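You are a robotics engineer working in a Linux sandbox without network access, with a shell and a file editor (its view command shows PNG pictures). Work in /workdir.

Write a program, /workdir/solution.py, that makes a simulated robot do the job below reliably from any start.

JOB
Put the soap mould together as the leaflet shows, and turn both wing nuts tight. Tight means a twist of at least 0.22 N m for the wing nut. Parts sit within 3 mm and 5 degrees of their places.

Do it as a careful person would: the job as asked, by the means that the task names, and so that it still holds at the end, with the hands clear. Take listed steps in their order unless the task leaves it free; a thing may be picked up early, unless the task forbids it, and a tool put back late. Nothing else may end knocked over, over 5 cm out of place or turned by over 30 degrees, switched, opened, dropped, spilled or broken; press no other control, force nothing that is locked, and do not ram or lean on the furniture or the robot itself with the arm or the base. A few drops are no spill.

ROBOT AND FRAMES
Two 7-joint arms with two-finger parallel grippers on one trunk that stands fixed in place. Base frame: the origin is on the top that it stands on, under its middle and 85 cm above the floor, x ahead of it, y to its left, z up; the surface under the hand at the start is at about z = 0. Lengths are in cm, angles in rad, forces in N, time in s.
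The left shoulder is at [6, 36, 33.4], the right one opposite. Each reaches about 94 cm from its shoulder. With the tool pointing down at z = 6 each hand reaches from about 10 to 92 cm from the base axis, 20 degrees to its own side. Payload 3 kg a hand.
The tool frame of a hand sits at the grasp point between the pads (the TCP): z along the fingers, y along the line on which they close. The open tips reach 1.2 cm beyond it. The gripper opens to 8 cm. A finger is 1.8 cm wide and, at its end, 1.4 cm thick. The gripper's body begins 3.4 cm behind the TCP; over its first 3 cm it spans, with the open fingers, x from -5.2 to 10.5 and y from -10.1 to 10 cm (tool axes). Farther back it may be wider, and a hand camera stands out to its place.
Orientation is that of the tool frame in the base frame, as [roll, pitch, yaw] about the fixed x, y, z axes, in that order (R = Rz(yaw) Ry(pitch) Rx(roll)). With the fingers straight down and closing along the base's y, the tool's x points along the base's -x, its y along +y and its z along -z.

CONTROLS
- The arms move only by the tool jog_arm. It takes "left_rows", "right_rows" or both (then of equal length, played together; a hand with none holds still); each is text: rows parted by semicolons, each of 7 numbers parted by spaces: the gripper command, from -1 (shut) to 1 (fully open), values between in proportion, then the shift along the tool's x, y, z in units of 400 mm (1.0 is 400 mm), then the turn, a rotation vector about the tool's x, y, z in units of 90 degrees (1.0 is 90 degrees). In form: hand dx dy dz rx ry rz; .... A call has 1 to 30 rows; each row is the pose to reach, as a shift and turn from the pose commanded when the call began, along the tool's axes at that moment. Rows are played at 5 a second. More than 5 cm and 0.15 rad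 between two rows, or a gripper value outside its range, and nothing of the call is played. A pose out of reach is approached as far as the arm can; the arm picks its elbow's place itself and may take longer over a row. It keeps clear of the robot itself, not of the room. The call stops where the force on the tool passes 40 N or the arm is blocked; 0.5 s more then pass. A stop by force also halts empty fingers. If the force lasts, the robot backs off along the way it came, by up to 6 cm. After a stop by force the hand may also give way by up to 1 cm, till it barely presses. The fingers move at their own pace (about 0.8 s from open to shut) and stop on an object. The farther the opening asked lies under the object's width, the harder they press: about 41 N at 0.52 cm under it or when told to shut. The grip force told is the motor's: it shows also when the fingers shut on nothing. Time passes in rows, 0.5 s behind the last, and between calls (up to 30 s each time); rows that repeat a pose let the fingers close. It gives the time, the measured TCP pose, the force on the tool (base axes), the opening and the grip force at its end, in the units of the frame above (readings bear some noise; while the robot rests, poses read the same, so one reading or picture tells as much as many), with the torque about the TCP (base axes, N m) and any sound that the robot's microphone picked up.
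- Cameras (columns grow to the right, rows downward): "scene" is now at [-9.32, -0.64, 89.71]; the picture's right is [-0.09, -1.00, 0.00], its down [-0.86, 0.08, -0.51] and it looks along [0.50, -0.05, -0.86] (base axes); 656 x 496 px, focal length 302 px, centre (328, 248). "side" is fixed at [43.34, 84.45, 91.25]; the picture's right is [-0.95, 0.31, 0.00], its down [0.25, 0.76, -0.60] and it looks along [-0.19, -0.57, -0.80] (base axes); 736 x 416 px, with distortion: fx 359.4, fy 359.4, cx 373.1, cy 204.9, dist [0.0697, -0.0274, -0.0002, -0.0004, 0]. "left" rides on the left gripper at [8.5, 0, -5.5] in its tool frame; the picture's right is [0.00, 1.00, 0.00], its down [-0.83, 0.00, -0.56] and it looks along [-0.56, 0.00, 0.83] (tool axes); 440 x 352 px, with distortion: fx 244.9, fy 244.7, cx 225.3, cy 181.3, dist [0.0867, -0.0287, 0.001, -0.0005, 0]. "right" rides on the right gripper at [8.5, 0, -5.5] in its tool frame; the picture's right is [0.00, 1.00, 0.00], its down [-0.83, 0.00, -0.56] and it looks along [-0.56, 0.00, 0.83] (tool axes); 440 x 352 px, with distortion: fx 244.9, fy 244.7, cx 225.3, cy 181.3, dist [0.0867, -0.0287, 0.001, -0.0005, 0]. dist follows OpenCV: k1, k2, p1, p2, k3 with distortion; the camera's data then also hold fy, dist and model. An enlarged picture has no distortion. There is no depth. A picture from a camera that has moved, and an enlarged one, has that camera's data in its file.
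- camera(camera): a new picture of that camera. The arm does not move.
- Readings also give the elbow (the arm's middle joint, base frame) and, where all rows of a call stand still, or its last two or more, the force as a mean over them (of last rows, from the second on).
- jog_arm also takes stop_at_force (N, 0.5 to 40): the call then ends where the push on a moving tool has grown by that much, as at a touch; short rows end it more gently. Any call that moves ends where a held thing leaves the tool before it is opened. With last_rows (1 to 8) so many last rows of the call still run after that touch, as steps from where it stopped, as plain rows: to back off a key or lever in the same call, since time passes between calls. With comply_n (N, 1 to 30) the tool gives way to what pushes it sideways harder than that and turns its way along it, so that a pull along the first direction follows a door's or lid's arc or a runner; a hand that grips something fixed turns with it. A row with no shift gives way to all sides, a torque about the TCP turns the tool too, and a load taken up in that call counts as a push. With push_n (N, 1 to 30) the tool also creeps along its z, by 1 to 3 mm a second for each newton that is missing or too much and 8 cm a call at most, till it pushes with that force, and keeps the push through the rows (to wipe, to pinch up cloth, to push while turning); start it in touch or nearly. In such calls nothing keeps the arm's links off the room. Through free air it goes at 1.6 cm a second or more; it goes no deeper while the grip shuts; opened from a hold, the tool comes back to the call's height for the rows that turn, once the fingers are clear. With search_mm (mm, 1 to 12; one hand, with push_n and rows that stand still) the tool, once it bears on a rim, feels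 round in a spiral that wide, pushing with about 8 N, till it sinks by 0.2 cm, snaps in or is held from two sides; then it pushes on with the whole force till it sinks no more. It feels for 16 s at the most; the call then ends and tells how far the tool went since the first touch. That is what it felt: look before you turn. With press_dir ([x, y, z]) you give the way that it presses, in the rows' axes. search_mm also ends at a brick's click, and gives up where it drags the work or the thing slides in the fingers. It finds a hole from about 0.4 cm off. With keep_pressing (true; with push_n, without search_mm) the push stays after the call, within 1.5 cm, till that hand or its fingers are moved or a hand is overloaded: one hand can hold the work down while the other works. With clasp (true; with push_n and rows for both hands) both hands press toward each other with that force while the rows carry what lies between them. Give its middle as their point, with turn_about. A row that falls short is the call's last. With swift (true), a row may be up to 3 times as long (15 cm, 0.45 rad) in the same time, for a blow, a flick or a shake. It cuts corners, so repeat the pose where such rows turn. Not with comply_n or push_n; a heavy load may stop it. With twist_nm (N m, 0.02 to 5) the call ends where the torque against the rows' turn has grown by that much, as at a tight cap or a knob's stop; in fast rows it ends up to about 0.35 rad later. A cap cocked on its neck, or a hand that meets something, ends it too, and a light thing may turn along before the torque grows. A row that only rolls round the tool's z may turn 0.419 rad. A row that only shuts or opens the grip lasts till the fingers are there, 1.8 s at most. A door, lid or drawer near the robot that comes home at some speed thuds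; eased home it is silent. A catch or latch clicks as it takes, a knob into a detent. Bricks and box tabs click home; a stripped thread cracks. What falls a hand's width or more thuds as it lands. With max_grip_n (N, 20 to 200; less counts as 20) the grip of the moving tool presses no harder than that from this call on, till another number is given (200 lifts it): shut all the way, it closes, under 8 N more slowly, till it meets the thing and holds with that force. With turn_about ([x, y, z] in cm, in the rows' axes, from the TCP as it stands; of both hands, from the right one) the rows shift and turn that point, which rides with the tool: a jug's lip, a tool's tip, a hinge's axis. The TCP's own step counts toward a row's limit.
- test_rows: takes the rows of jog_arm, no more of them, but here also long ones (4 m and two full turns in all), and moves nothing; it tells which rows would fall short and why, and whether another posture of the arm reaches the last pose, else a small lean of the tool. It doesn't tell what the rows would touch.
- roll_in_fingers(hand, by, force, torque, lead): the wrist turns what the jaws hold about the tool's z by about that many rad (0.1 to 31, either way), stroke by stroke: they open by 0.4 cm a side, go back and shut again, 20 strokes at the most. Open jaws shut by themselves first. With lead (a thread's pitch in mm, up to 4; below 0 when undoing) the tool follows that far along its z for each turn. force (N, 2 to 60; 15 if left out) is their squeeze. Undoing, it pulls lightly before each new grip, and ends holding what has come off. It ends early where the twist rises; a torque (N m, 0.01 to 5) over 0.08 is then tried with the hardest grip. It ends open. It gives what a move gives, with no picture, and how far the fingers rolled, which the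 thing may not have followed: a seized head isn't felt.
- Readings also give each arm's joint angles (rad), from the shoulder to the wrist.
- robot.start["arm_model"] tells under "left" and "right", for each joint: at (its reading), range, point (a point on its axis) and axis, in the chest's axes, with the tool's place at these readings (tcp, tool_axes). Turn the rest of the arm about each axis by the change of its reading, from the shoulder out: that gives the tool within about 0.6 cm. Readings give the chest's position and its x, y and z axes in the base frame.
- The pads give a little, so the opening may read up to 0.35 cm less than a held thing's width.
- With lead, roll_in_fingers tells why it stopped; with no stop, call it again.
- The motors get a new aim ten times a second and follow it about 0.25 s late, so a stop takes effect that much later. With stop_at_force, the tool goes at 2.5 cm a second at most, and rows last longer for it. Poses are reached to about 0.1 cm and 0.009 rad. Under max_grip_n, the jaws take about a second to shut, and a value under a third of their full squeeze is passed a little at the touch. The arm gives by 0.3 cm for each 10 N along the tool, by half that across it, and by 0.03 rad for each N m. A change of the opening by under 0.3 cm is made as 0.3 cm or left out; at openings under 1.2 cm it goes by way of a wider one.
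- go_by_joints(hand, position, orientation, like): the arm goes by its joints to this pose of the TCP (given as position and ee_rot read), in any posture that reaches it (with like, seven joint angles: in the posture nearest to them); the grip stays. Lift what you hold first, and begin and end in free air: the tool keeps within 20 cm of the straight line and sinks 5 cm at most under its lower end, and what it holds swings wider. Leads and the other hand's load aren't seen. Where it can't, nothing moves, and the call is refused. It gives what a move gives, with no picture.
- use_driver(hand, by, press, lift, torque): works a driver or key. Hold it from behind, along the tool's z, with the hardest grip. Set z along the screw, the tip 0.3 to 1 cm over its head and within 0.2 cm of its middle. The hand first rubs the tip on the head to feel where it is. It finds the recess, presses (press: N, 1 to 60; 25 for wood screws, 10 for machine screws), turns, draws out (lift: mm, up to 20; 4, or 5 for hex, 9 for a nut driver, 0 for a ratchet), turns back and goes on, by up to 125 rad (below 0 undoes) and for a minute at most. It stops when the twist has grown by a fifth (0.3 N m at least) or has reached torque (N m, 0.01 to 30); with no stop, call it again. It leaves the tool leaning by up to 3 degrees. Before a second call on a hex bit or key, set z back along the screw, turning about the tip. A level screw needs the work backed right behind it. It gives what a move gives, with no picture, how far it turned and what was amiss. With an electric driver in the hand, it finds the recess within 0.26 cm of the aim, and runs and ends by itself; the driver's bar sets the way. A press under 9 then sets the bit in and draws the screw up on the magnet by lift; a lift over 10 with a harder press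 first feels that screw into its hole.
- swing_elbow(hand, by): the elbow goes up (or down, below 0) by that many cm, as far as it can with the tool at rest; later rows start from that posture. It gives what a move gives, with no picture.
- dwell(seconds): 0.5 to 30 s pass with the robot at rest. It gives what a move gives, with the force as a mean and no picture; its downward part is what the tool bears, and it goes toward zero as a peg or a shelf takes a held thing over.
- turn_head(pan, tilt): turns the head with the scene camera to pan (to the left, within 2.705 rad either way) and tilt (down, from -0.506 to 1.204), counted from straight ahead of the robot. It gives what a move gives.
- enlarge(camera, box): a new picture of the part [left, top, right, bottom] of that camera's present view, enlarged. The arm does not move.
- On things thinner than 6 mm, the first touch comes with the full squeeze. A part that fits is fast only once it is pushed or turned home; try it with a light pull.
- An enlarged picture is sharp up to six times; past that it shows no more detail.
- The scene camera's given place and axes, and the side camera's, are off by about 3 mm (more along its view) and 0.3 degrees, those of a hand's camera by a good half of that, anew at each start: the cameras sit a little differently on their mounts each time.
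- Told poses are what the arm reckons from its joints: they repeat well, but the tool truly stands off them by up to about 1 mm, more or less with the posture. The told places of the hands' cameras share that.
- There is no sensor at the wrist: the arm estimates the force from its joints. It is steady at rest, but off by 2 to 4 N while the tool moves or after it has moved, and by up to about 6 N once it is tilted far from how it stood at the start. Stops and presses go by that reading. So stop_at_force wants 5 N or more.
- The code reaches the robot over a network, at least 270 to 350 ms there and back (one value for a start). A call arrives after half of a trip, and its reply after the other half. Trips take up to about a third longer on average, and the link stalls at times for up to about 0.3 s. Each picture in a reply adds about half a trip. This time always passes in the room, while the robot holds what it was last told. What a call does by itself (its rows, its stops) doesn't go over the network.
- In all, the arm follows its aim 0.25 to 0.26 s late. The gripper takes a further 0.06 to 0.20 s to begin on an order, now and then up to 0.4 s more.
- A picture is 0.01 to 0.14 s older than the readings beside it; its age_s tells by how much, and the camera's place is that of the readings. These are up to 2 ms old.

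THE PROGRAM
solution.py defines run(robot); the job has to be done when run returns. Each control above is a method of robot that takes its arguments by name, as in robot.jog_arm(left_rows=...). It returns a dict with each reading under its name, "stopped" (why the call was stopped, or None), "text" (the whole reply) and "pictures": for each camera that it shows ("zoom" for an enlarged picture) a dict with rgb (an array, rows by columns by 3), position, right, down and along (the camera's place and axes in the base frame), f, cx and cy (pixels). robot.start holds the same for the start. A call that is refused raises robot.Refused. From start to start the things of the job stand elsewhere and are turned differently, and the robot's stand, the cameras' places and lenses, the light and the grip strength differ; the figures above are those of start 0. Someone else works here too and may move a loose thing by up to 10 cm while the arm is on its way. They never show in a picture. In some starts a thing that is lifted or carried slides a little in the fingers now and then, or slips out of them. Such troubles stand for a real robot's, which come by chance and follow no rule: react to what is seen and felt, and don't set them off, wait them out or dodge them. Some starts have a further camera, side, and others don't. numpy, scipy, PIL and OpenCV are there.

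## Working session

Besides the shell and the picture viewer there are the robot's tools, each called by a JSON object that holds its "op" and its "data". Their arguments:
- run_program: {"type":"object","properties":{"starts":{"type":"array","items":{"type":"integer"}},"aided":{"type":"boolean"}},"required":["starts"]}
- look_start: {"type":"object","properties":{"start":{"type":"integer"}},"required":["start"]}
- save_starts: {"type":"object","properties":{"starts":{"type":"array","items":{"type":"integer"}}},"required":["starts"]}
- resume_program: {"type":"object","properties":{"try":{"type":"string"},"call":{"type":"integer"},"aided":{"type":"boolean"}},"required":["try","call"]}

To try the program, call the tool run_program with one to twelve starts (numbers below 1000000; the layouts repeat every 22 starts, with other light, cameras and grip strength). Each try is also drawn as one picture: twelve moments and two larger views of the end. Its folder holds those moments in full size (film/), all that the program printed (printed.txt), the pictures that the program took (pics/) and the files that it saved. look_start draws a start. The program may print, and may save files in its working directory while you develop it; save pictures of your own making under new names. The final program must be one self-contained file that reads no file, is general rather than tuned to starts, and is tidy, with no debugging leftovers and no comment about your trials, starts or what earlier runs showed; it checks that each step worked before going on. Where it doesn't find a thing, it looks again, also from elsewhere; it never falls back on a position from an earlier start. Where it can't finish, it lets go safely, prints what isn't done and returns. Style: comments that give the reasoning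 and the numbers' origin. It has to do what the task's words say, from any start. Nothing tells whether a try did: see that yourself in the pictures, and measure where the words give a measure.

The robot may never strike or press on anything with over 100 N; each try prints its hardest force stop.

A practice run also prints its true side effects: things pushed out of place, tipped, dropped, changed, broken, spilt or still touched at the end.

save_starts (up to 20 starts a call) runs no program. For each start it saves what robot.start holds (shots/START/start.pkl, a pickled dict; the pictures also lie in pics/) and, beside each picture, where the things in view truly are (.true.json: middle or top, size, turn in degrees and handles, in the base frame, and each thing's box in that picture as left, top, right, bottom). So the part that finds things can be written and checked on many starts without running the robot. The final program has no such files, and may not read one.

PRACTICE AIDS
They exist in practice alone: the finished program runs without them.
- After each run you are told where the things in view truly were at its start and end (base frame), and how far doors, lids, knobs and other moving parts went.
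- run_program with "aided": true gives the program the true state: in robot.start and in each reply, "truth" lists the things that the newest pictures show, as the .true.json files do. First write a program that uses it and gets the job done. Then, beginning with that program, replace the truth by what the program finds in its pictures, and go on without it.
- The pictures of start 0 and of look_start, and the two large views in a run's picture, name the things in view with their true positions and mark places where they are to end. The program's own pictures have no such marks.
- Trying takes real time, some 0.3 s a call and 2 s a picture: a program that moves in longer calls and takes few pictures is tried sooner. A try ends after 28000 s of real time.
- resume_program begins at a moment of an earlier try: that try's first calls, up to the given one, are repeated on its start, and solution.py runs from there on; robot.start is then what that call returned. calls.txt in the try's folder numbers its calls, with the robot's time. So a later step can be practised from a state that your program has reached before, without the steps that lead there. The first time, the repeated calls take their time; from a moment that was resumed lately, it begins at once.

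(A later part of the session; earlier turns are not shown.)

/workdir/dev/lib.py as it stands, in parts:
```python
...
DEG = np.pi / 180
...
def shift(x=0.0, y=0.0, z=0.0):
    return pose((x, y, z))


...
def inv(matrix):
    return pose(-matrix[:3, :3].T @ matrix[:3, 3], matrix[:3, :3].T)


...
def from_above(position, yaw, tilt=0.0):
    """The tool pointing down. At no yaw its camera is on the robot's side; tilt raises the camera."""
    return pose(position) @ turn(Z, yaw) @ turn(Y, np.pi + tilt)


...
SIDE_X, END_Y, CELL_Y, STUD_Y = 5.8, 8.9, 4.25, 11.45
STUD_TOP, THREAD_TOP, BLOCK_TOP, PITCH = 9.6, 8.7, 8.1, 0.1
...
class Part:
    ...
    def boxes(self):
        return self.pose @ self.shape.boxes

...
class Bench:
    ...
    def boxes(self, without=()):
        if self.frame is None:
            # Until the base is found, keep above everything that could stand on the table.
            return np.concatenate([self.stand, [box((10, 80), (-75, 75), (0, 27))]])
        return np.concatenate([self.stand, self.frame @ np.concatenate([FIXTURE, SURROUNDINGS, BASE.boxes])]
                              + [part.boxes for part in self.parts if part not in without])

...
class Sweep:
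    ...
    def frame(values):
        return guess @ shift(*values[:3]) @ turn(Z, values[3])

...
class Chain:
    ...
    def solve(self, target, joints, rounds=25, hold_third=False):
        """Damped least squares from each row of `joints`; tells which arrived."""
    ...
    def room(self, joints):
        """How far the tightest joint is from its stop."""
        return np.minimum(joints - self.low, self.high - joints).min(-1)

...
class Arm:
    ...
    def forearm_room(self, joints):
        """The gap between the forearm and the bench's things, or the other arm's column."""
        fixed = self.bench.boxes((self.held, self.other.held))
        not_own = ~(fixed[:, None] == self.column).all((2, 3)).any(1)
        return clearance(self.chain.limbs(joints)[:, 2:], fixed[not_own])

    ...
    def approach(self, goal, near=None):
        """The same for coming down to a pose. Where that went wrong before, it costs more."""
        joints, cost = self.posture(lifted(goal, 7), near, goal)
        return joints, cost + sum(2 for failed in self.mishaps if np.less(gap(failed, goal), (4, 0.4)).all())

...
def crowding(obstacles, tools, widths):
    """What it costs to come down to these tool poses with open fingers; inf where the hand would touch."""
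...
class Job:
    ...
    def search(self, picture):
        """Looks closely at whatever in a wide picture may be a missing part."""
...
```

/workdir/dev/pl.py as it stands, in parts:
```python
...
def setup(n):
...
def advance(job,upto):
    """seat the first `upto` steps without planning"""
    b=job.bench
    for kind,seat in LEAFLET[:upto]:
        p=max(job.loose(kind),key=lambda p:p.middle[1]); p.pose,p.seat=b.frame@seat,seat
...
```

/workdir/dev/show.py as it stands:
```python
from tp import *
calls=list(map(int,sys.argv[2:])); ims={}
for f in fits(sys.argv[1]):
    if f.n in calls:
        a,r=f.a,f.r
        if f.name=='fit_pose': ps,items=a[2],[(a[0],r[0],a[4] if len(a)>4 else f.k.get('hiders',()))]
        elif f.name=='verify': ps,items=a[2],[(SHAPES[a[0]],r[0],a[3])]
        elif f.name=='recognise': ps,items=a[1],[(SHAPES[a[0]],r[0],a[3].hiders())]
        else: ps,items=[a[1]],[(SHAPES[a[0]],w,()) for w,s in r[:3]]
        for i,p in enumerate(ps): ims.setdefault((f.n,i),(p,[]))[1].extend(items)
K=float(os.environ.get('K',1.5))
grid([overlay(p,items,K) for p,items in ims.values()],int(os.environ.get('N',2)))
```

```bash
cd /workdir && for s in 0 8 10; do echo "== $s"; grep -nE "SETBACK|take |set_down|put_in|recognise|STATE|fit_pose -> wing" runs/027_start$s/log.txt | awk -F: '$1>0' | grep -A200 "STATE wing nut" | cut -c1-230 | head -42; done
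```

```text
== 0
391: 229  395.2 fit_next STATE wing nut [ 0.   11.45  8.7 ]
392: 229  395.2   take left wing nut c18.0 at[0.  0.7 1.8] w4.10 tilt 0->0 from [-13.79 -17.67   1.73] r[  89.9   -0.5 -102.7] to [-13.   -19.04   1.73] r[  90.     0.  -179.9]
398: 235  423.3     fit_pose -> wing nut 0.46 [-13.79 -17.46   1.73] r[  89.8   -0.6 -107. ] moved [-0.2  -0.    0.05 -0.17 -4.29  0.1 ] 0.0s
403: 239  430.9   set_down [-13.   -19.04   1.73] r[  90.     0.  -179.9]
407: 243  437.0     fit_pose -> wing nut 0.38 [-12.93 -19.02   4.77] r[  90.1    0.1 -179.7] moved [-0.04  0.05  0.06  0.09  0.2  -0.  ] 0.0s
408: 243  437.0     fit_pose -> wing nut 0.38 [-12.93 -18.9    4.66] r[  88.2    0.1 -179.6] moved [-0.05 -0.06  0.18 -1.86  0.28 -0.  ] 0.0s
409: 243  437.0     fit_pose -> wing nut 0.37 [-12.92 -18.9    4.67] r[  86.9    0.1 -179.7] moved [-0.05 -0.06  0.18 -3.16  0.17  0.  ] 0.0s
417: 248  445.3 fit_next STATE wing nut [ 0.   11.45  8.7 ]
418: 248  445.3   take left wing nut c12.6 at[0.   0.66 2.04] w4.10 tilt -20->50 from [-13.   -19.04   1.73] r[  90.     0.  -179.9] to [-12.82 -23.69   1.21] r[ 20.    0.  -29.9]
422: 252  464.0     fit_pose -> wing nut 0.34 [-13.   -19.11   1.73] r[  90.    -0.2 -175. ] moved [ 0.01  0.   -0.08 -0.03  4.86  0.23] 0.0s
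423: 252  464.0 recover SETBACK the wing nut is no longer where it was
427: 257  471.8   recognise wing nut [ 18.78 -14.74   1.7 ]
428: 257  471.8   recognise -> 0.64 [-12.98 -19.07   1.65] r[  90.6  -17.7 -179.6] 1.0s
429: 257  471.8 fit_next STATE wing nut [ 0.   11.45  8.7 ]
430: 257  471.8   take left wing nut c14.1 at[0.   0.96 1.54] w4.10 tilt 31->-30 from [-17.18  -9.86   1.71] r[ 90.7   0.2 129.3] to [-13.   -12.52   1.33] r[  30.     0.  -179.9]
433: 260  480.7     fit_pose -> wing nut 0.42 [-17.    -9.96   1.71] r[ 90.7   0.2 126.1] moved [-0.18 -0.    0.08 -0.07 -3.09  0.07] 0.0s
438: 264  488.5   set_down [-13.   -12.52   1.33] r[  30.     0.  -179.9]
441: 266  493.3 recover SETBACK the left arm was stopped on its way: stopped (left hand): the held thing left the tool; the commanded pose is now the measured one
446: 272  501.3   recognise wing nut [15.93 -7.95  5.  ]
447: 272  501.3   recognise -> 0.20 [-18.08  -9.13   4.01] r[169.2  59.3  69.7] 1.1s
448: 272  501.3 fit_next STATE wing nut [ 0.   11.45  8.7 ]
456: 283  519.1   recognise wing nut [12.78 -5.29  0.73]
457: 283  519.1   recognise -> 0.69 [-17.8   -8.73   0.72] r[  89.3   15.4 -106.4] 1.2s
458: 283  519.1   take left wing nut c17.6 at[0.18 1.03 0.73] w1.46 tilt -8->10 from [-12.98 -19.07   1.65] r[  90.6  -17.7 -179.6] to [-13.   -19.04   1.73] r[  90.     0.  -179.9]
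461: 286  531.8     fit_pose -> wing nut 0.70 [-13.13 -19.05   1.65] r[  90.6  -17.4 -179. ] moved [ 0.14 -0.05  0.02  0.2   0.57 -0.27] 0.0s
466: 290  538.9   set_down [-13.   -19.04   1.73] r[  90.     0.  -179.9]
468: 292  540.5     fit_pose -> wing nut 0.68 [-13.03 -18.92   4.75] r[  89.9    0.2 -179.9] moved [ 0.07  0.02  0.14 -0.03 -0.16 -0.52] 0.0s
469: 292  540.5     fit_pose -> wing nut 0.69 [-13.14 -18.92   4.62] r[  89.9   -0.3 -179.8] moved [ 0.19 -0.11  0.14 -0.   -0.05 -0.01] 0.0s
470: 292  540.5     fit_pose -> wing nut 0.71 [-13.15 -18.92   4.64] r[  89.9    1.4 -179.6] moved [ 0.2  -0.1   0.14  0.03  0.17 -1.69] 0.0s
478: 297  548.9 fit_next STATE wing nut [ 0.   11.45  8.7 ]
479: 297  548.9   take left wing nut c12.5 at[0.   0.78 1.71] w4.10 tilt -20->40 from [-13.   -19.04   1.73] r[  90.     0.  -179.9] to [-12.74 -20.55   1.33] r[ 30.    0.  -29.9]
482: 300  560.7     fit_pose -> wing nut 0.33 [-13.16 -19.05   1.73] r[ 90.    0.3 170.4] moved [ 0.16 -0.   -0.02  0.06 -9.61 -0.31] 0.0s
483: 300  560.7 recover SETBACK the wing nut is no longer where it was
487: 305  568.6   recognise wing nut [ 18.78 -14.74   1.7 ]
488: 305  568.6   recognise -> 0.71 [-13.05 -19.11   1.66] r[  89.7   15.9 -179.8] 1.2s
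489: 305  568.6 fit_next STATE wing nut [ 0.   11.45  8.7 ]
490: 305  568.6   take left wing nut c17.5 at[-0.18  1.03  0.73] w1.46 tilt 6->-10 from [-13.05 -19.11   1.66] r[  89.7   15.9 -179.8] to [-13.   -19.04   1.73] r[  90.     0.  -179.9]
494: 309  585.9     fit_pose -> wing nut 0.65 [-13.12 -19.12   1.66] r[ 89.7  15.5 179.5] moved [ 0.07  0.02 -0.01  0.26 -0.74  0.33] 0.0s
499: 313  593.8   set_down [-13.   -19.04   1.73] r[  90.     0.  -179.9]
501: 315  595.4     fit_pose -> wing nut 0.69 [-12.97 -18.97   4.82] r[  89.7   -0.6 -179.5] moved [ 0.02  0.04  0.12 -0.05  0.34  0.53] 0.0s
502: 315  595.4     fit_pose -> wing nut 0.69 [-13.19 -18.97   4.71] r[  89.7   -2.4 -179.3] moved [ 0.24 -0.08  0.12 -0.09  0.53  2.29] 0.0s
503: 315  595.4     fit_pose -> wing nut 0.70 [-13.18 -18.97   4.71] r[  89.7   -2.3 -179.2] moved [ 0.23 -0.07  0.12 -0.1   0.58  2.24] 0.0s
== 8
401: 236  395.3 fit_next STATE wing nut [ 0.   11.45  8.7 ]
402: 236  395.3   take left wing nut c2.3 at[ 0.   -0.08  2.24] w4.10 tilt 9->10 from [-13.69  -6.34   0.91] r[ -0.8  -2.2 -89.9] to [ 0.   11.45  8.7 ] r[ 0.  0. 90.]
406: 240  403.4     fit_pose -> wing nut 0.00 [-13.69  -6.34   0.91] r[ -0.8  -2.2 -89.9] moved [0. 0. 0. 0. 0. 0.] 0.0s
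407: 240  403.4 recover SETBACK the wing nut is no longer where it was
411: 245  411.3   recognise wing nut [23.01 -3.02  1.87]
412: 245  411.3   recognise -> 0.07 [-16.55  -7.16   3.29] r[ 95.8 -46.8  85.8] 1.2s
413: 245  411.3 fit_next STATE wing nut [ 0.   11.45  8.7 ]
419: 254  427.2   recognise wing nut [ 23.89 -10.83   1.53]
420: 254  427.2   recognise -> 0.68 [-12.63 -13.96   1.  ] r[  0.    1.7 -94.3] 1.2s
421: 254  427.2   take left wing nut c1.5 at[0.   0.   1.95] w4.10 tilt 0->0 from [-12.63 -13.96   1.  ] r[  0.    1.7 -94.3] to [ 0.   11.45  8.7 ] r[  0.   0. -60.]
424: 257  435.3     fit_pose -> wing nut 0.75 [-12.7  -13.97   1.  ] r[ -0.2   1.6 -93.1] moved [ 0.02 -0.07 -0.   -0.24 -0.08  1.14] 0.0s
429: 261  442.8   put_in [ 0.   11.45  8.7 ] r[  0.   0. -60.]
432: 264  446.2     fit_pose -> wing nut 0.80 [ 0.   11.44 11.58] r[ -0.    0.1 -60.4] moved [ 0.05 -0.01 -0.06 -0.14  0.06 -0.39] 0.0s
433: 264  446.2     fit_pose -> wing nut 0.82 [ 0.1  11.5  11.47] r[ -1.3   0.1 -60.4] moved [ 0.04  0.1  -0.17 -1.38  0.06 -0.37] 0.0s
434: 264  446.2     fit_pose -> wing nut 0.81 [ 0.1  11.5  11.46] r[ -1.5   0.1 -60.4] moved [ 0.04  0.1  -0.18 -1.63  0.06 -0.39] 0.0s
437: 266  448.1     fit_pose -> wing nut 0.82 [ 0.02 11.44 11.13] r[ -0.3   0.1 -60.4] moved [-0.03  0.   -0.02 -0.17  0.05 -0.35] 0.0s
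438: 266  448.1     fit_pose -> wing nut 0.83 [ 0.08 11.48 11.05] r[ -1.3   0.1 -60.3] moved [-0.03  0.08 -0.1  -1.22  0.04 -0.28] 0.0s
439: 266  448.1     fit_pose -> wing nut 0.83 [ 0.09 11.48 11.04] r[ -1.4   0.1 -60.3] moved [-0.03  0.08 -0.11 -1.31  0.04 -0.27] 0.0s
443: 268  449.9     fit_pose -> wing nut 0.83 [-0.07 11.39 10.44] r[ -0.2  -0.2 -60. ] moved [ 0.01  0.02  0.01 -0.17  0.03 -0.15] 0.0s
444: 268  449.9     fit_pose -> wing nut 0.83 [-0.02 11.41 10.38] r[ -1.2  -0.3 -60. ] moved [ 0.01  0.08 -0.05 -1.17  0.01 -0.15] 0.0s
445: 268  449.9     fit_pose -> wing nut 0.82 [-0.02 11.42 10.37] r[ -1.3  -0.3 -60. ] moved [ 0.01  0.08 -0.06 -1.27  0.01 -0.14] 0.0s
455: 273  456.6       fit_pose -> wing nut 0.80 [-0.01 11.29  8.66] r[ -0.5   1.  -59.7] moved [-0.04 -0.01 -0.04 -0.51  0.95  0.41] 0.0s
457: 273  456.6 tighten STATE wing nut
464: 279  468.6   fit_pose -> wing nut 0.74 [ 0.   11.32  8.72] r[  0.   -0.1 -61.4] moved [-0.01 -0.04  0.31  0.05 -0.14 -1.34] 0.0s
563: 361  622.2 recover SETBACK the wing nut does not get tight
565: 362  624.0 tighten STATE wing nut
569: 365  628.6   fit_pose -> wing nut 0.34 [ 0.05 11.34  8.39] r[ -0.    0.1 -46.5] moved [-0.   -0.03 -0.01 -0.05  0.03 14.99] 0.0s
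570: 365  628.6 recover SETBACK the wing nut is not to be seen on its stud
574: 370  636.3   recognise wing nut [36.68 14.6   5.  ]
575: 370  636.3   recognise -> 0.24 [ 3.42 11.16  4.32] r[  44.7  -55.  -128.9] 1.3s
576: 370  636.3 fit_next STATE wing nut [ 0.   11.45  8.7 ]
584: 381  661.3   recognise wing nut [46.74  7.9   2.16]
585: 381  661.3   recognise -> 0.29 [8.8  3.34 3.  ] r[156.5 -11.1  94.6] 1.3s
588: 385  667.8   recognise wing nut [50.16  8.53  2.87]
589: 385  667.8   recognise -> 0.19 [14.76  6.02  0.6 ] r[ 15.8  -5.  -91.5] 1.3s
595: 392  680.3   recognise wing nut [39.33 19.33  1.98]
596: 392  680.3   recognise -> 0.25 [ 3.82 13.09  1.32] r[-11.6  33.9  -4.9] 1.4s
605: 404  704.2   recognise wing nut [ 40.07 -50.76   0.86]
606: 404  704.2   recognise -> 0.15 [  4.79 -56.28   5.54] r[ 85.   63.4 174.3] 1.2s
609: 408  709.9   recognise wing nut [ 45.97 -50.9    1.05]
610: 408  709.9   recognise -> 0.12 [  8.65 -53.69   2.48] r[ 165.8  -78.8 -164.5] 1.2s
616: 415  725.0 recover SETBACK no camera gets there
== 10
382: 220  364.4 fit_next STATE wing nut [ 0.   11.45  8.7 ]
383: 220  364.4   take left wing nut c1.3 at[ 0.   -0.03  1.95] w4.10 tilt 10->10 from [-13.5   -6.23   0.95] r[ -0.4  -0.4 -89.7] to [ 0.   11.45  8.7 ] r[  0.   0. -30.]
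387: 224  371.1     fit_pose -> wing nut 0.72 [-13.55  -6.24   0.94] r[ -0.6  -0.3 -89.6] moved [ 0.01 -0.05 -0.   -0.21  0.05  0.13] 0.0s
392: 228  378.2   put_in [ 0.   11.45  8.7 ] r[  0.   0. -30.]
395: 231  382.0     fit_pose -> wing nut 0.70 [ 0.05 11.46 11.65] r[ -0.1   0.1 -30. ] moved [ 0.05 -0.05  0.04 -0.04 -0.02  0.1 ] 0.0s
396: 231  382.0     fit_pose -> wing nut 0.71 [-0.01 11.32 11.5 ] r[ -0.8   0.1 -30.1] moved [ 0.07 -0.21 -0.11 -0.79  0.   -0.04] 0.0s
397: 231  382.0     fit_pose -> wing nut 0.70 [-0.03 11.29 11.46] r[ -0.9   0.1 -30.2] moved [ 0.07 -0.24 -0.15 -0.85 -0.   -0.08] 0.0s
400: 233  383.8     fit_pose -> wing nut 0.73 [ 0.03 11.41 11.11] r[  0.2   0.2 -30.2] moved [ 0.04 -0.   -0.01  0.29  0.02 -0.03] 0.0s
401: 233  383.8     fit_pose -> wing nut 0.75 [ 0.   11.37 10.99] r[  3.5   0.2 -30.2] moved [ 0.03 -0.06 -0.13  3.6   0.01 -0.08] 0.0s
402: 233  383.8     fit_pose -> wing nut 0.74 [-0.01 11.36 10.98] r[  3.9   0.2 -30.2] moved [ 0.03 -0.07 -0.14  3.94  0.01 -0.1 ] 0.0s
406: 235  385.7     fit_pose -> wing nut 0.76 [ 0.12 11.3  10.44] r[  0.3  -0.3 -30.2] moved [-0.04  0.01 -0.02  0.34  0.03 -0.07] 0.0s
407: 235  385.7     fit_pose -> wing nut 0.78 [ 0.09 11.26 10.33] r[  3.4  -0.3 -30.2] moved [-0.05 -0.04 -0.13  3.42  0.02 -0.06] 0.0s
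408: 235  385.7     fit_pose -> wing nut 0.78 [ 0.08 11.25 10.31] r[  3.7  -0.3 -30.2] moved [-0.05 -0.05 -0.15  3.76  0.02 -0.07] 0.0s
418: 240  392.4       fit_pose -> wing nut 0.72 [ 0.11 11.33  8.73] r[  0.2   0.4 -30.2] moved [-0.06  0.   -0.04  0.13  0.41  0.2 ] 0.0s
420: 240  392.4 tighten STATE wing nut
425: 244  399.7   fit_pose -> wing nut 0.49 [ 0.2  11.29  8.4 ] r[ -0.2   0.  -30.2] moved [ 0.    0.04 -0.05 -0.21  0.02  0.24] 0.0s
510: 314  543.4   fit_pose -> wing nut 0.53 [ 0.2  11.31  8.15] r[ 0.4  0.  90.1] moved [-0.   -0.01 -0.04  0.4   0.12  8.24] 0.0s
511: 314  543.4 fit_next STATE wing nut [  0.   -11.45   8.7 ]
512: 314  543.4   take left wing nut c15.2 at[-0.    1.25  0.73] w1.46 tilt 15->0 from [-16.74 -12.52   1.67] r[91.4 14.9 28.6] to [-13.   -19.04   1.72] r[  90.    0. -180.]
515: 317  552.4     fit_pose -> wing nut 0.71 [-16.71 -12.4    1.66] r[91.3 15.6 28.5] moved [ 0.08  0.01 -0.09 -0.12 -0.12 -0.69] 0.0s
520: 321  559.3   set_down [-13.   -19.04   1.72] r[  90.    0. -180.]
524: 325  566.8     fit_pose -> wing nut 0.67 [-12.97 -19.01   4.67] r[  89.8   -0.2 -179.2] moved [-0.02 -0.    0.03 -0.01  0.51  0.15] 0.0s
525: 325  566.8     fit_pose -> wing nut 0.65 [-12.9  -19.01   4.72] r[  89.8   -0.  -179.3] moved [-0.09  0.05  0.03 -0.01  0.41 -0.07] 0.0s
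526: 325  566.8     fit_pose -> wing nut 0.65 [-12.95 -19.02   4.69] r[  89.8    0.2 -179.3] moved [-0.04  0.02  0.02 -0.01  0.42 -0.31] 0.0s
534: 330  574.9 fit_next STATE wing nut [  0.   -11.45   8.7 ]
535: 330  574.9   take left wing nut c10.6 at[0.   0.96 1.54] w4.10 tilt -30->40 from [-13.   -19.04   1.72] r[  90.    0. -180.] to [-13.31 -17.82   1.2 ] r[20. -0. 60.]
539: 334  582.1     fit_pose -> wing nut 0.33 [-13.12 -19.09   1.72] r[ 90.    0.3 170.8] moved [ 0.12 -0.   -0.06 -0.02 -9.17 -0.32] 0.0s
540: 334  582.1 recover SETBACK the wing nut is no longer where it was
545: 340  590.6   recognise wing nut [ 23.7  -19.77   1.7 ]
546: 340  590.6   recognise -> 0.73 [-12.97 -19.11   1.67] r[  89.9   15.7 -179.5] 1.4s
547: 340  590.6 fit_next STATE wing nut [  0.   -11.45   8.7 ]
548: 340  590.6   take left wing nut c14.7 at[-0.18  1.03  0.73] w1.46 tilt 6->-10 from [-12.97 -19.11   1.67] r[  89.9   15.7 -179.5] to [-13.   -19.04   1.72] r[  90.    0. -180.]
551: 343  600.4     fit_pose -> wing nut 0.69 [-13.09 -19.12   1.68] r[  90.    15.6 -179.8] moved [ 0.12  0.04 -0.01  0.18 -0.27  0.03] 0.0s
556: 347  607.1   set_down [-13.   -19.04   1.72] r[  90.    0. -180.]
558: 349  608.8     fit_pose -> wing nut 0.69 [-13.04 -18.95   4.71] r[ 89.9  -0.6 179.9] moved [ 0.    0.02  0.03  0.07 -0.15  0.51] 0.0s
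559: 349  608.8     fit_pose -> wing nut 0.76 [-13.11 -18.94   4.68] r[ 89.9  -2.9 179.8] moved [ 0.07 -0.01  0.04  0.08 -0.29  2.79] 0.0s
560: 349  608.8     fit_pose -> wing nut 0.76 [-13.14 -18.94   4.67] r[ 89.9  -3.  179.7] moved [ 0.1  -0.02  0.04  0.08 -0.33  2.92] 0.0s
568: 354  616.8 fit_next STATE wing nut [  0.   -11.45   8.7 ]
569: 354  616.8   take left wing nut c10.6 at[0.   0.96 1.54] w4.10 tilt -30->40 from [-13.   -19.04   1.72] r[  90.    0. -180.] to [-13.31 -17.82   1.2 ] r[20. -0. 60.]
573: 358  624.5     fit_pose -> wing nut 0.34 [-13.07 -19.03   1.72] r[ 89.9   0.4 170.7] moved [ 0.07 -0.    0.01 -0.09 -9.28 -0.37] 0.0s
574: 358  624.5 recover SETBACK the wing nut is no longer where it was
578: 363  631.8   recognise wing nut [ 23.7  -19.77   1.7 ]
```

```bash
cd /workdir && sed -n 392,445p runs/027_start0/log.txt | cut -c1-200; K=1.2 N=2 dev/py dev/show.py 027_start0 235 243 260 286
```

```text
 229  395.2   take left wing nut c18.0 at[0.  0.7 1.8] w4.10 tilt 0->0 from [-13.79 -17.67   1.73] r[  89.9   -0.5 -102.7] to [-13.   -19.04   1.73] r[  90.     0.  -179.9]
 230  413.9     . go_ r [ 33.59 -69.03  43.18] F [-2.8  1.  -0.4] M [ 0.18 -0.28  0.  ] w 3.4   
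 231  415.6     . jog l [33.56 69.03 43.22] F [-1.2 -0.4 -1.1] M [ 0.   -0.13 -0.01] w 4.91   
 232  417.0     . go_ l [33.55 69.03 47.17] F [0.2 0.3 0.9] M [-0.13  0.04 -0.07] w 4.91   
 233  419.6     . go_ l [24.87 27.49 27.28] F [-0.6 -0.6  0. ] M [ 0.08  0.03 -0.01] w 4.91   
 234  423.3     . go_ l [ 16.24 -14.08   7.38] F [-0.1  0.6 -0.5] M [-0.05 -0.02  0.01] w 4.91   
 235  423.3     fit_pose -> wing nut 0.46 [-13.79 -17.46   1.73] r[  89.8   -0.6 -107. ] moved [-0.2  -0.    0.05 -0.17 -4.29  0.1 ] 0.0s
 236  425.2     . jog l [ 16.28 -13.69   4.9 ] F [0.  1.2 0.6] M [-0.27  0.   -0.02] w 4.91   
 237  427.4     . jog l [ 16.27 -13.65   2.38] F [-0.4  0.5  0.3] M [-0.24 -0.01  0.04] w 4.91 {'stop_at_force': 8}  
 238  429.4     . jog l [ 16.26 -13.66   2.38] F [-0.3  0.8 -0.2] M [-0.23  0.    0.03] w 3.91   
 239  430.9     . jog l [ 16.29 -13.68   4.33] F [-1.3 -0.3 -0.4] M [ 0.   -0.21 -0.09] w 3.91   
 239  430.9   set_down [-13.   -19.04   1.73] r[  90.     0.  -179.9]
 240  434.1     . go_ l [18.76 -3.97  9.42] F [-0.2 -0.9 -0.4] M [ 0.04 -0.1   0.  ] w 3.91   
 241  435.7     . go_ l [ 18.82 -13.96   9.39] F [-0.2  1.6  0.4] M [-0.16  0.07 -0.06] w 3.91   
 242  437.0     . go_ l [ 18.81 -14.     5.37] F [-0.2  0.   0.8] M [-0.04 -0.08 -0.03] w 3.91   
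 243  437.0     fit_pose -> wing nut 0.38 [-12.93 -19.02   4.77] r[  90.1    0.1 -179.7] moved [-0.04  0.05  0.06  0.09  0.2  -0.  ] 0.0s
 243  437.0     fit_pose -> wing nut 0.38 [-12.93 -18.9    4.66] r[  88.2    0.1 -179.6] moved [-0.05 -0.06  0.18 -1.86  0.28 -0.  ] 0.0s
 243  437.0     fit_pose -> wing nut 0.37 [-12.92 -18.9    4.67] r[  86.9    0.1 -179.7] moved [-0.05 -0.06  0.18 -3.16  0.17  0.  ] 0.0s
 243  437.0     look_at_hold -> [-0.04  0.06  0.05 -0.13  0.2  -0.  ] 0.1s
 244  438.9     . jog l [ 18.75 -14.09   3.36] F [-0.9  0.2  0.9] M [-0.12 -0.11 -0.05] w 3.91   
 245  440.8     . jog l [ 18.71 -13.98   2.33] F [ 0.4 -0.4  2.1] M [0.06 0.01 0.06] w 3.91 {'stop_at_force': 5} stopped in row 5 (left hand): TOUCH; the c 
 245  440.8     lower -> -0.00 0.0s
 246  442.1     . jog l [ 18.69 -13.99   2.47] F [-0.1 -0.9  0.7] M [ 0.04  0.01 -0.02] w 3.91   
 247  443.6     . jog l [ 18.69 -14.     2.46] F [ 0.  -0.8  0.9] M [ 0.01  0.02 -0.01] w 4.91   
 248  445.3     . jog l [ 18.72 -13.97   7.52] F [ 0.1  0.9 -0.1] M [-0.08 -0.04 -0.05] w 4.91   
 248  445.3 fit_next STATE wing nut [ 0.   11.45  8.7 ]
 248  445.3   take left wing nut c12.6 at[0.   0.66 2.04] w4.10 tilt -20->50 from [-13.   -19.04   1.73] r[  90.     0.  -179.9] to [-12.82 -23.69   1.21] r[ 20.    0.  -29.9]
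 249  456.3     . jog l [ 18.71 -13.98   7.51] F [-0.1  0.8 -0.2] M [-0.06 -0.05 -0.05] w 4.91   
 250  458.1     . go_ l [18.75 -4.    7.54] F [-0.7 -0.3  0.2] M [-0.05 -0.18 -0.07] w 4.91   
 251  464.0     . go_ l [ 18.76 -13.76   7.41] F [-0.2 -0.3  0.1] M [ 0.03 -0.01  0.  ] w 4.91   
 252  464.0     fit_pose -> wing nut 0.34 [-13.   -19.11   1.73] r[  90.    -0.2 -175. ] moved [ 0.01  0.   -0.08 -0.03  4.86  0.23] 0.0s
 252  464.0 recover SETBACK the wing nut is no longer where it was
 253  466.0   . jog l [ 18.82 -13.74  11.35] F [ 0.1  0.1 -0.9] M [-0.09 -0.02 -0.08] w 4.91   
 254  468.6   . go_ l [ 25.57 -15.12  11.35] F [-0.4 -0.7 -0.2] M [ 0.   -0.12 -0.03] w 4.91   
 256  471.8   . go_ l [ 21.68 -14.79  12.08] F [-1.1  1.  -0.7] M [-0.04 -0.04 -0.09] w 4.91   
 257  471.8   recognise wing nut [ 18.78 -14.74   1.7 ]
 257  471.8   recognise -> 0.64 [-12.98 -19.07   1.65] r[  90.6  -17.7 -179.6] 1.0s
 257  471.8 fit_next STATE wing nut [ 0.   11.45  8.7 ]
 257  471.8   take left wing nut c14.1 at[0.   0.96 1.54] w4.10 tilt 31->-30 from [-17.18  -9.86   1.71] r[ 90.7   0.2 129.3] to [-13.   -12.52   1.33] r[  30.     0.  -179.9]
 258  478.2     . jog l [ 21.69 -14.77  12.06] F [-1.2  0.9 -0.5] M [-0.04 -0.06 -0.07] w 4.91   
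 259  480.7     . go_ l [15.83 -5.62  7.64] F [-0.2 -0.6  0.8] M [ 0.1  -0.15 -0.03] w 4.91   
 260  480.7     fit_pose -> wing nut 0.42 [-17.    -9.96   1.71] r[ 90.7   0.2 126.1] moved [-0.18 -0.    0.08 -0.07 -3.09  0.07] 0.0s
 261  482.6     . jog l [16.   -5.81  5.15] F [-0.5 -0.5  0.1] M [ 0.11 -0.15  0.09] w 4.91   
 262  484.9     . jog l [16.08 -5.77  2.6 ] F [-0.6  0.7  1.6] M [-0.01 -0.21  0.15] w 4.91 {'stop_at_force': 8}  
 263  487.0     . jog l [16.1  -5.77  2.6 ] F [-0.3  0.4  1.5] M [ 0.02 -0.23  0.13] w 3.91   
 264  488.5     . jog l [16.07 -5.72  5.61] F [-0.1 -1.   0.7] M [ 0.16 -0.08  0.03] w 3.91   
 264  488.5   set_down [-13.   -12.52   1.33] r[  30.     0.  -179.9]
 265  489.9     . go_ l [16.04 -5.71  9.61] F [-1.6  0.3  0.7] M [ 0.07 -0.21 -0.02] w 3.91   
 266  493.3     . go_ l [16.36 -7.94  8.89] F [0.6 0.7 1.4] M [-0.12  0.01 -0.03] w 0.0  stopped (left hand): the held thing left the tool; the commanded pose is now the measured  
 266  493.3 recover SETBACK the left arm was stopped on its way: stopped (left hand): the held thing left the tool; the commanded pose is now the measured one
 267  494.8   . jog l [16.32 -7.94  8.88] F [0.4 0.2 1.3] M [-0.06  0.   -0.04] w 1.21   
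 268  496.3   . jog l [16.31 -7.92 12.83] F [-0.6  0.2  1.3] M [-0.07 -0.04  0.09] w 1.21   
 269  498.7   . go_ l [23.51 -7.3  14.06] F [-0.3 -0.3  0.8] M [-0.04 -0.03 -0.13] w 1.21   
 271  501.3   . go_ l [ 21.62 -14.85  12.76] F [ 0.5 -0.5  1.3] M [ 0.09 -0.03 -0.09] w 1.21   
```

View /tmp/a.png

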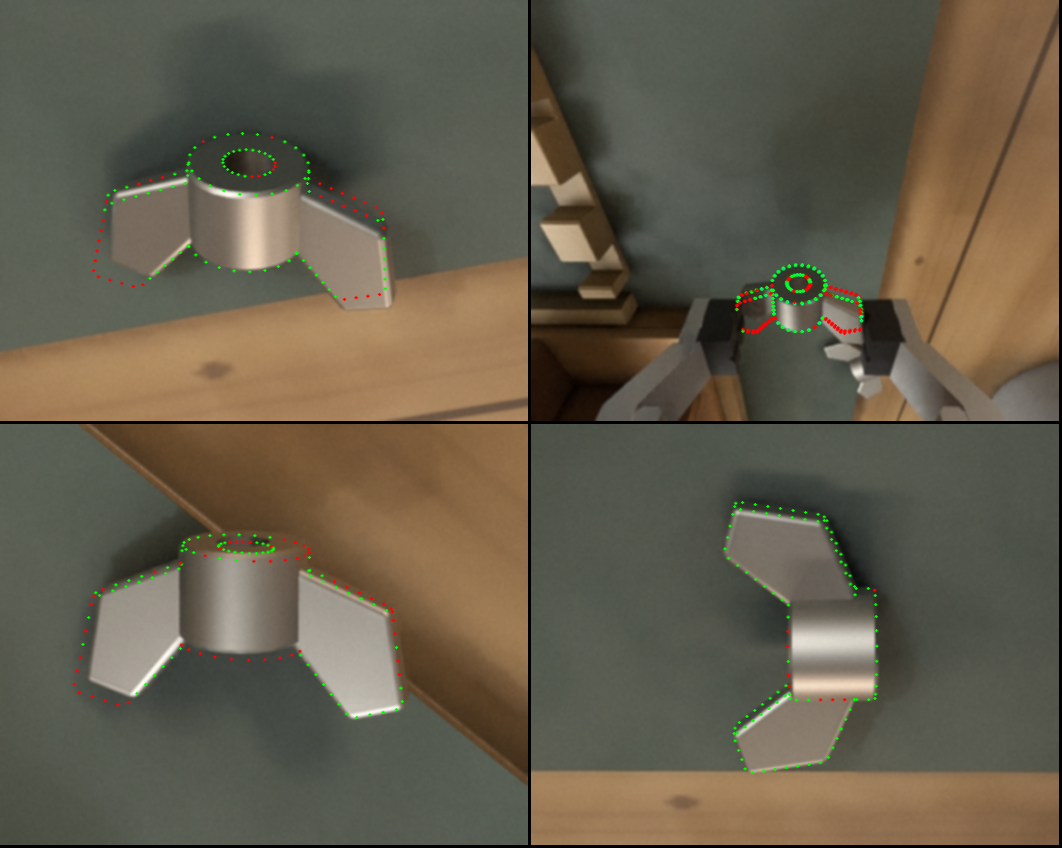

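```bash
cd /workdir
grep -h "look_at_hold" runs/02[3-7]_start*/log.txt | awk '{print}' | python3 -c "
import sys,re,numpy as np
for l in sys.stdin:
    v=np.array(re.search(r'\[(.*)\]',l).group(1).split(),float)
    if abs(v[:3]).max()>0.25 or abs(v[3:]).max()>2: print(l.strip()[:90])
" | head -30; grep -h -B4 "left the tool" runs/02[3-7]_start*/log.txt | grep -v SETBACK | cut -c1-120
cat > dev/h1.py <<'E'
from pl import *
job,b=setup(0); advance(job,10)
f0=b.frame.copy(); P0=[(p,inv(f0)@p.pose) for p in b.parts]
for bx,by in((31.75,3.2),(31.75,-6.8),(31.75,8.2),(36.75,-6.8),(36.75,8.2)):
    b.frame=shift(bx,by)
    for p,w in P0: p.pose=b.frame@w
    for sy in(STUD_Y,-STUD_Y):
      for tilt in(90,75):
        s=f"{bx} {by} stud{sy:+.0f} t{tilt}: "
        for arm in(job.left,job.right):
            s+=' '+arm.side[0]+':'
            for yaw in range(-180,180,30):
                T=from_above((bx,by+sy,THREAD_TOP+1.9),yaw*DEG,tilt*DEG)@shift(z=-1.0)
                cr=crowding(b.boxes(),[T],[4.1])[0]
                if cr<np.inf:
                    c=arm.approach(T)[1]
                    if c<np.inf: s+=f" {yaw}({cr+c:.1f})"
        print(s)
E
dev/py dev/h1.py
```

```text
50   98.9     look_at_hold -> [-0.3   0.03 -0.24 -0.02  2.58 -0.03] 0.0s
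52  100.7     look_at_hold -> [-0.32  0.08 -0.27 -0.06  2.55 -0.  ] 0.0s
54  102.6     look_at_hold -> [-0.33  0.06 -0.27 -0.05  2.6  -0.04] 0.0s
68  128.3     look_at_hold -> [-0.2  -0.06 -0.28  0.04  2.32  0.01] 0.0s
70  130.2     look_at_hold -> [-0.21 -0.06 -0.3   0.02  2.33 -0.03] 0.0s
72  132.0     look_at_hold -> [-0.22 -0.06 -0.29  0.01  2.35 -0.1 ] 0.0s
87  156.2     look_at_hold -> [-0.35  0.05 -0.24 -0.01  2.63  0.04] 0.0s
89  158.1     look_at_hold -> [-0.32  0.07 -0.32 -0.02  3.73 -0.02] 0.0s
91  159.9     look_at_hold -> [-0.29  0.09 -0.29 -0.03  3.63  0.  ] 0.0s
52  103.5     look_at_hold -> [-0.31  0.01 -0.33 -0.02  3.08 -0.06] 0.0s
54  105.3     look_at_hold -> [-0.32  0.06 -0.3  -0.06  3.27  0.  ] 0.0s
56  107.4     look_at_hold -> [-0.28  0.05 -0.29 -0.06  3.23 -0.03] 0.0s
100  204.2     look_at_hold -> [ 0.31  0.04 -0.31 -0.05 -5.2  -0.1 ] 0.0s
102  206.1     look_at_hold -> [ 0.32  0.04 -0.36 -0.03 -5.82 -0.05] 0.0s
104  208.1     look_at_hold -> [ 0.38  0.06 -0.34 -0.03 -5.99 -0.06] 0.0s
145  278.9     look_at_hold -> [-0.39 -0.11 -0.24 -0.16  2.72  0.31] 0.0s
349  608.8     look_at_hold -> [ 0.11  0.02  0.04  0.08 -0.29  2.78] 0.0s
373  651.4     look_at_hold -> [ 0.39 -0.16 -0.01  0.02 -0.52  2.01] 0.1s
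  64  134.9     . go_ r [26.29 28.84 10.78] F [-3.8  0.4 -0.4] M [ 0.09 -0.4   0.05] w 1.96   
  66  136.8     . jog r [26.47 28.78  8.36] F [-1.7  0.4  1.2] M [-0.01 -0.19 -0.19] w 1.96   
  67  139.1     . jog r [26.35 28.85  5.74] F [-1.3  1.2 -0.3] M [ 0.09 -0.05 -0.02] w 1.96 {'stop_at_force': 8}  
  68  140.8     . jog r [26.36 28.85  5.75] F [-1.1  1.9 -0.1] M [ 0.09 -0.03 -0.02] w 1.16   
  69  142.6     . jog r [26.31 28.83 12.14] F [-2.1 -0.9 -0.2] M [ 0.17 -0.15 -0.06] w 0.0  stopped in row 5 (right hand
--
 263  487.0     . jog l [16.1  -5.77  2.6 ] F [-0.3  0.4  1.5] M [ 0.02 -0.23  0.13] w 3.91   
 264  488.5     . jog l [16.07 -5.72  5.61] F [-0.1 -1.   0.7] M [ 0.16 -0.08  0.03] w 3.91   
 264  488.5   set_down [-13.   -12.52   1.33] r[  30.     0.  -179.9]
 265  489.9     . go_ l [16.04 -5.71  9.61] F [-1.6  0.3  0.7] M [ 0.07 -0.21 -0.02] w 3.91   
 266  493.3     . go_ l [16.36 -7.94  8.89] F [0.6 0.7 1.4] M [-0.12  0.01 -0.03] w 0.0  stopped (left hand): the held t
--
 308  533.4   spin -> 225: 135 roll 21 0.0s
 309  534.8   . jog l [36.81  9.45 10.09] F [ 0.  -2.4 -1.2] M [ 0.38 -0.14 -0.02] w 2.19   
 310  539.4   . jog l [36.81  9.51 10.1 ] F [-1.3 -0.5 -0.2] M [ 0.04 -0.25  0.68] w 2.27 {'twist_nm': 0.6} stopped in r
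 310  539.4   spin -> 52: 45 roll 38 0.0s
 311  540.5   . jog l [36.79  9.5  10.1 ] F [-0.3 -2.6 -1.3] M [ 0.43 -0.19  0.  ] w 2.21  stopped in row 2 (left hand):
--
 147  252.4     fit_pose -> cross divider 0.85 [ -1.42 -23.18   1.19] r[-0.  -0.2  0.1] moved [ 0.06  0.02  0.   -0.05 -
 148  254.2     . jog l [ 32.52 -19.89   7.97] F [1.4 0.1 1.2] M [0.26 0.04 0.08] w 1.26   
 149  256.4     . jog l [ 32.61 -19.89   5.42] F [-0.8  0.5  1.3] M [ 0.1  -0.15  0.22] w 1.26 {'stop_at_force': 8}  
 150  257.8     . jog l [ 32.61 -19.89   5.44] F [-0.8  0.4  1.5] M [ 0.09 -0.15  0.21] w 0.34   
 151  259.4     . jog l [ 32.58 -19.86   8.46] F [-1.5 -1.2  0. ] M [ 0.18 -0.19 -0.12] w 0.0  stopped in row 3 (left ha
31.75 3.2 stud+11 t90:  l: r:
31.75 3.2 stud+11 t75:  l: r:
31.75 3.2 stud-11 t90:  l: r:
31.75 3.2 stud-11 t75:  l: -60(1.6) -30(0.3) r: -60(1.5) -30(0.3)
31.75 -6.8 stud+11 t90:  l: r:
31.75 -6.8 stud+11 t75:  l: r: 120(0.5)
31.75 -6.8 stud-11 t90:  l: r:
31.75 -6.8 stud-11 t75:  l: r: -60(1.4) -30(0.6)
31.75 8.2 stud+11 t90:  l: r:
31.75 8.2 stud+11 t75:  l: r:
31.75 8.2 stud-11 t90:  l: r:
31.75 8.2 stud-11 t75:  l: -60(1.4) -30(0.2) r: -60(1.7) -30(0.3)
36.75 -6.8 stud+11 t90:  l: r: 150(0.5)
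36.75 -6.8 stud+11 t75:  l: 120(2.7) 150(2.5) r: 120(0.2) 150(0.2)
36.75 -6.8 stud-11 t90:  l: r:
36.75 -6.8 stud-11 t75:  l: r: -60(1.4) -30(0.3)
36.75 8.2 stud+11 t90:  l: r:
36.75 8.2 stud+11 t75:  l: r:
36.75 8.2 stud-11 t90:  l: -150(0.5) r: -150(2.3)
36.75 8.2 stud-11 t75:  l: -150(0.2) -60(1.7) -30(0.2) r: -150(2.2) -60(1.9) -30(0.3)
```

```bash
cd /workdir && grep -l "left the tool" runs/02[3-7]_start*/log.txt; grep -n "left the tool" runs/027_start*/log.txt | cut -c1-220; cat > dev/h1.py <<'E'
from pl import *
job,b=setup(0); advance(job,10)
print(job.left.chain.low,job.left.chain.high)
f0=b.frame.copy(); P0=[(p,inv(f0)@p.pose) for p in b.parts]
rng=np.random.default_rng(0)
for bx,by in((31.75,3.2),(31.75,-6.8),(36.75,8.2)):
    b.frame=shift(bx,by)
    for p,w in P0: p.pose=b.frame@w
    for sy in(STUD_Y,-STUD_Y):
      for tilt in(90,75,60):
        s=f"{bx} {by} stud{sy:+.0f} t{tilt}: "
        for arm in(job.left,job.right):
            s+=' '+arm.side[0]+':'; ch=arm.chain
            for yaw in range(-180,180,15):
                T=from_above((bx,by+sy,THREAD_TOP+1.9),yaw*DEG,tilt*DEG)@shift(z=-1.0)
                cr=crowding(b.boxes(),[T],[4.1])[0]
                if cr==np.inf: s+='#'; continue
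                c=arm.approach(T)[1]
                if c<np.inf: s+='O'; continue
                q,ok=ch.solve(T,rng.uniform(ch.low,ch.high,(40,7))*[.5,1,.5,1,1,1,1],rounds=60); q=q[ok&(ch.room(q)>.12)]
                if not len(q): s+='.'; continue
                s+='o' if arm.forearm_room(q).max()>.2 else 'f'
        print(s)
E
dev/py dev/h1.py
```

```text
runs/026_start0/log.txt
runs/027_start0/log.txt
runs/027_start10/log.txt
runs/027_start8/log.txt
runs/027_start0/log.txt:440: 266  493.3     . go_ l [16.36 -7.94  8.89] F [0.6 0.7 1.4] M [-0.12  0.01 -0.03] w 0.0  stopped (left hand): the held thing left the tool; the commanded pose is now the measured  
runs/027_start0/log.txt:441: 266  493.3 recover SETBACK the left arm was stopped on its way: stopped (left hand): the held thing left the tool; the commanded pose is now the measured one
runs/027_start10/log.txt:506: 311  540.5   . jog l [36.79  9.5  10.1 ] F [-0.3 -2.6 -1.3] M [ 0.43 -0.19  0.  ] w 2.21  stopped in row 2 (left hand): the held thing left the tool; the commanded pose is now the  
runs/027_start8/log.txt:242: 151  259.4     . jog l [ 32.58 -19.86   8.46] F [-1.5 -1.2  0. ] M [ 0.18 -0.19 -0.12] w 0.0  stopped in row 3 (left hand): the held thing left the tool; the commanded pose is now the  
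[-2.86 -1.73 -2.86  0.1  -2.86 -0.58 -3.65] [2.86 1.73 2.86 3.04 2.86 3.12 2.08]
31.75 3.2 stud+11 t90:  l:######################## r:########################
31.75 3.2 stud+11 t75:  l:#######################. r:#######################o
31.75 3.2 stud+11 t60:  l:ooOOOOOO###########.###o r:OOOO..OO###########o###O
31.75 3.2 stud-11 t90:  l:######################## r:########################
31.75 3.2 stud-11 t75:  l:#f######OOO############# r:#o######OOO#############
31.75 3.2 stud-11 t60:  l:#OOOO###OOO#######OO.OO# r:#o...###OOO#######OOOOO#
31.75 -6.8 stud+11 t90:  l:#####################fo# r:#####################Of#
31.75 -6.8 stud+11 t75:  l:####################oooO r:####################OOfo
31.75 -6.8 stud+11 t60:  l:##OOOOOO###########O..OO r:##O..OOO###########OOOOO
31.75 -6.8 stud-11 t90:  l:######################## r:########################
31.75 -6.8 stud-11 t75:  l:########...############# r:########OOO#############
31.75 -6.8 stud-11 t60:  l:O#######..O#######O..OOO r:.#######OOO#######OOOOof
36.75 8.2 stud+11 t90:  l:######################## r:########################
36.75 8.2 stud+11 t75:  l:####################.### r:####################f###
36.75 8.2 stud+11 t60:  l:ooOOOOOO###########o.### r:OOOO.OOO###########.f###
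36.75 8.2 stud-11 t90:  l:##OO#################### r:##Oo####################
36.75 8.2 stud-11 t75:  l:#OOO####OOO############# r:#OO.####OOO#############
36.75 8.2 stud-11 t60:  l:OOOOO###OOO#######OO..OO r:OOO..###OOO#######OOOOOO
```

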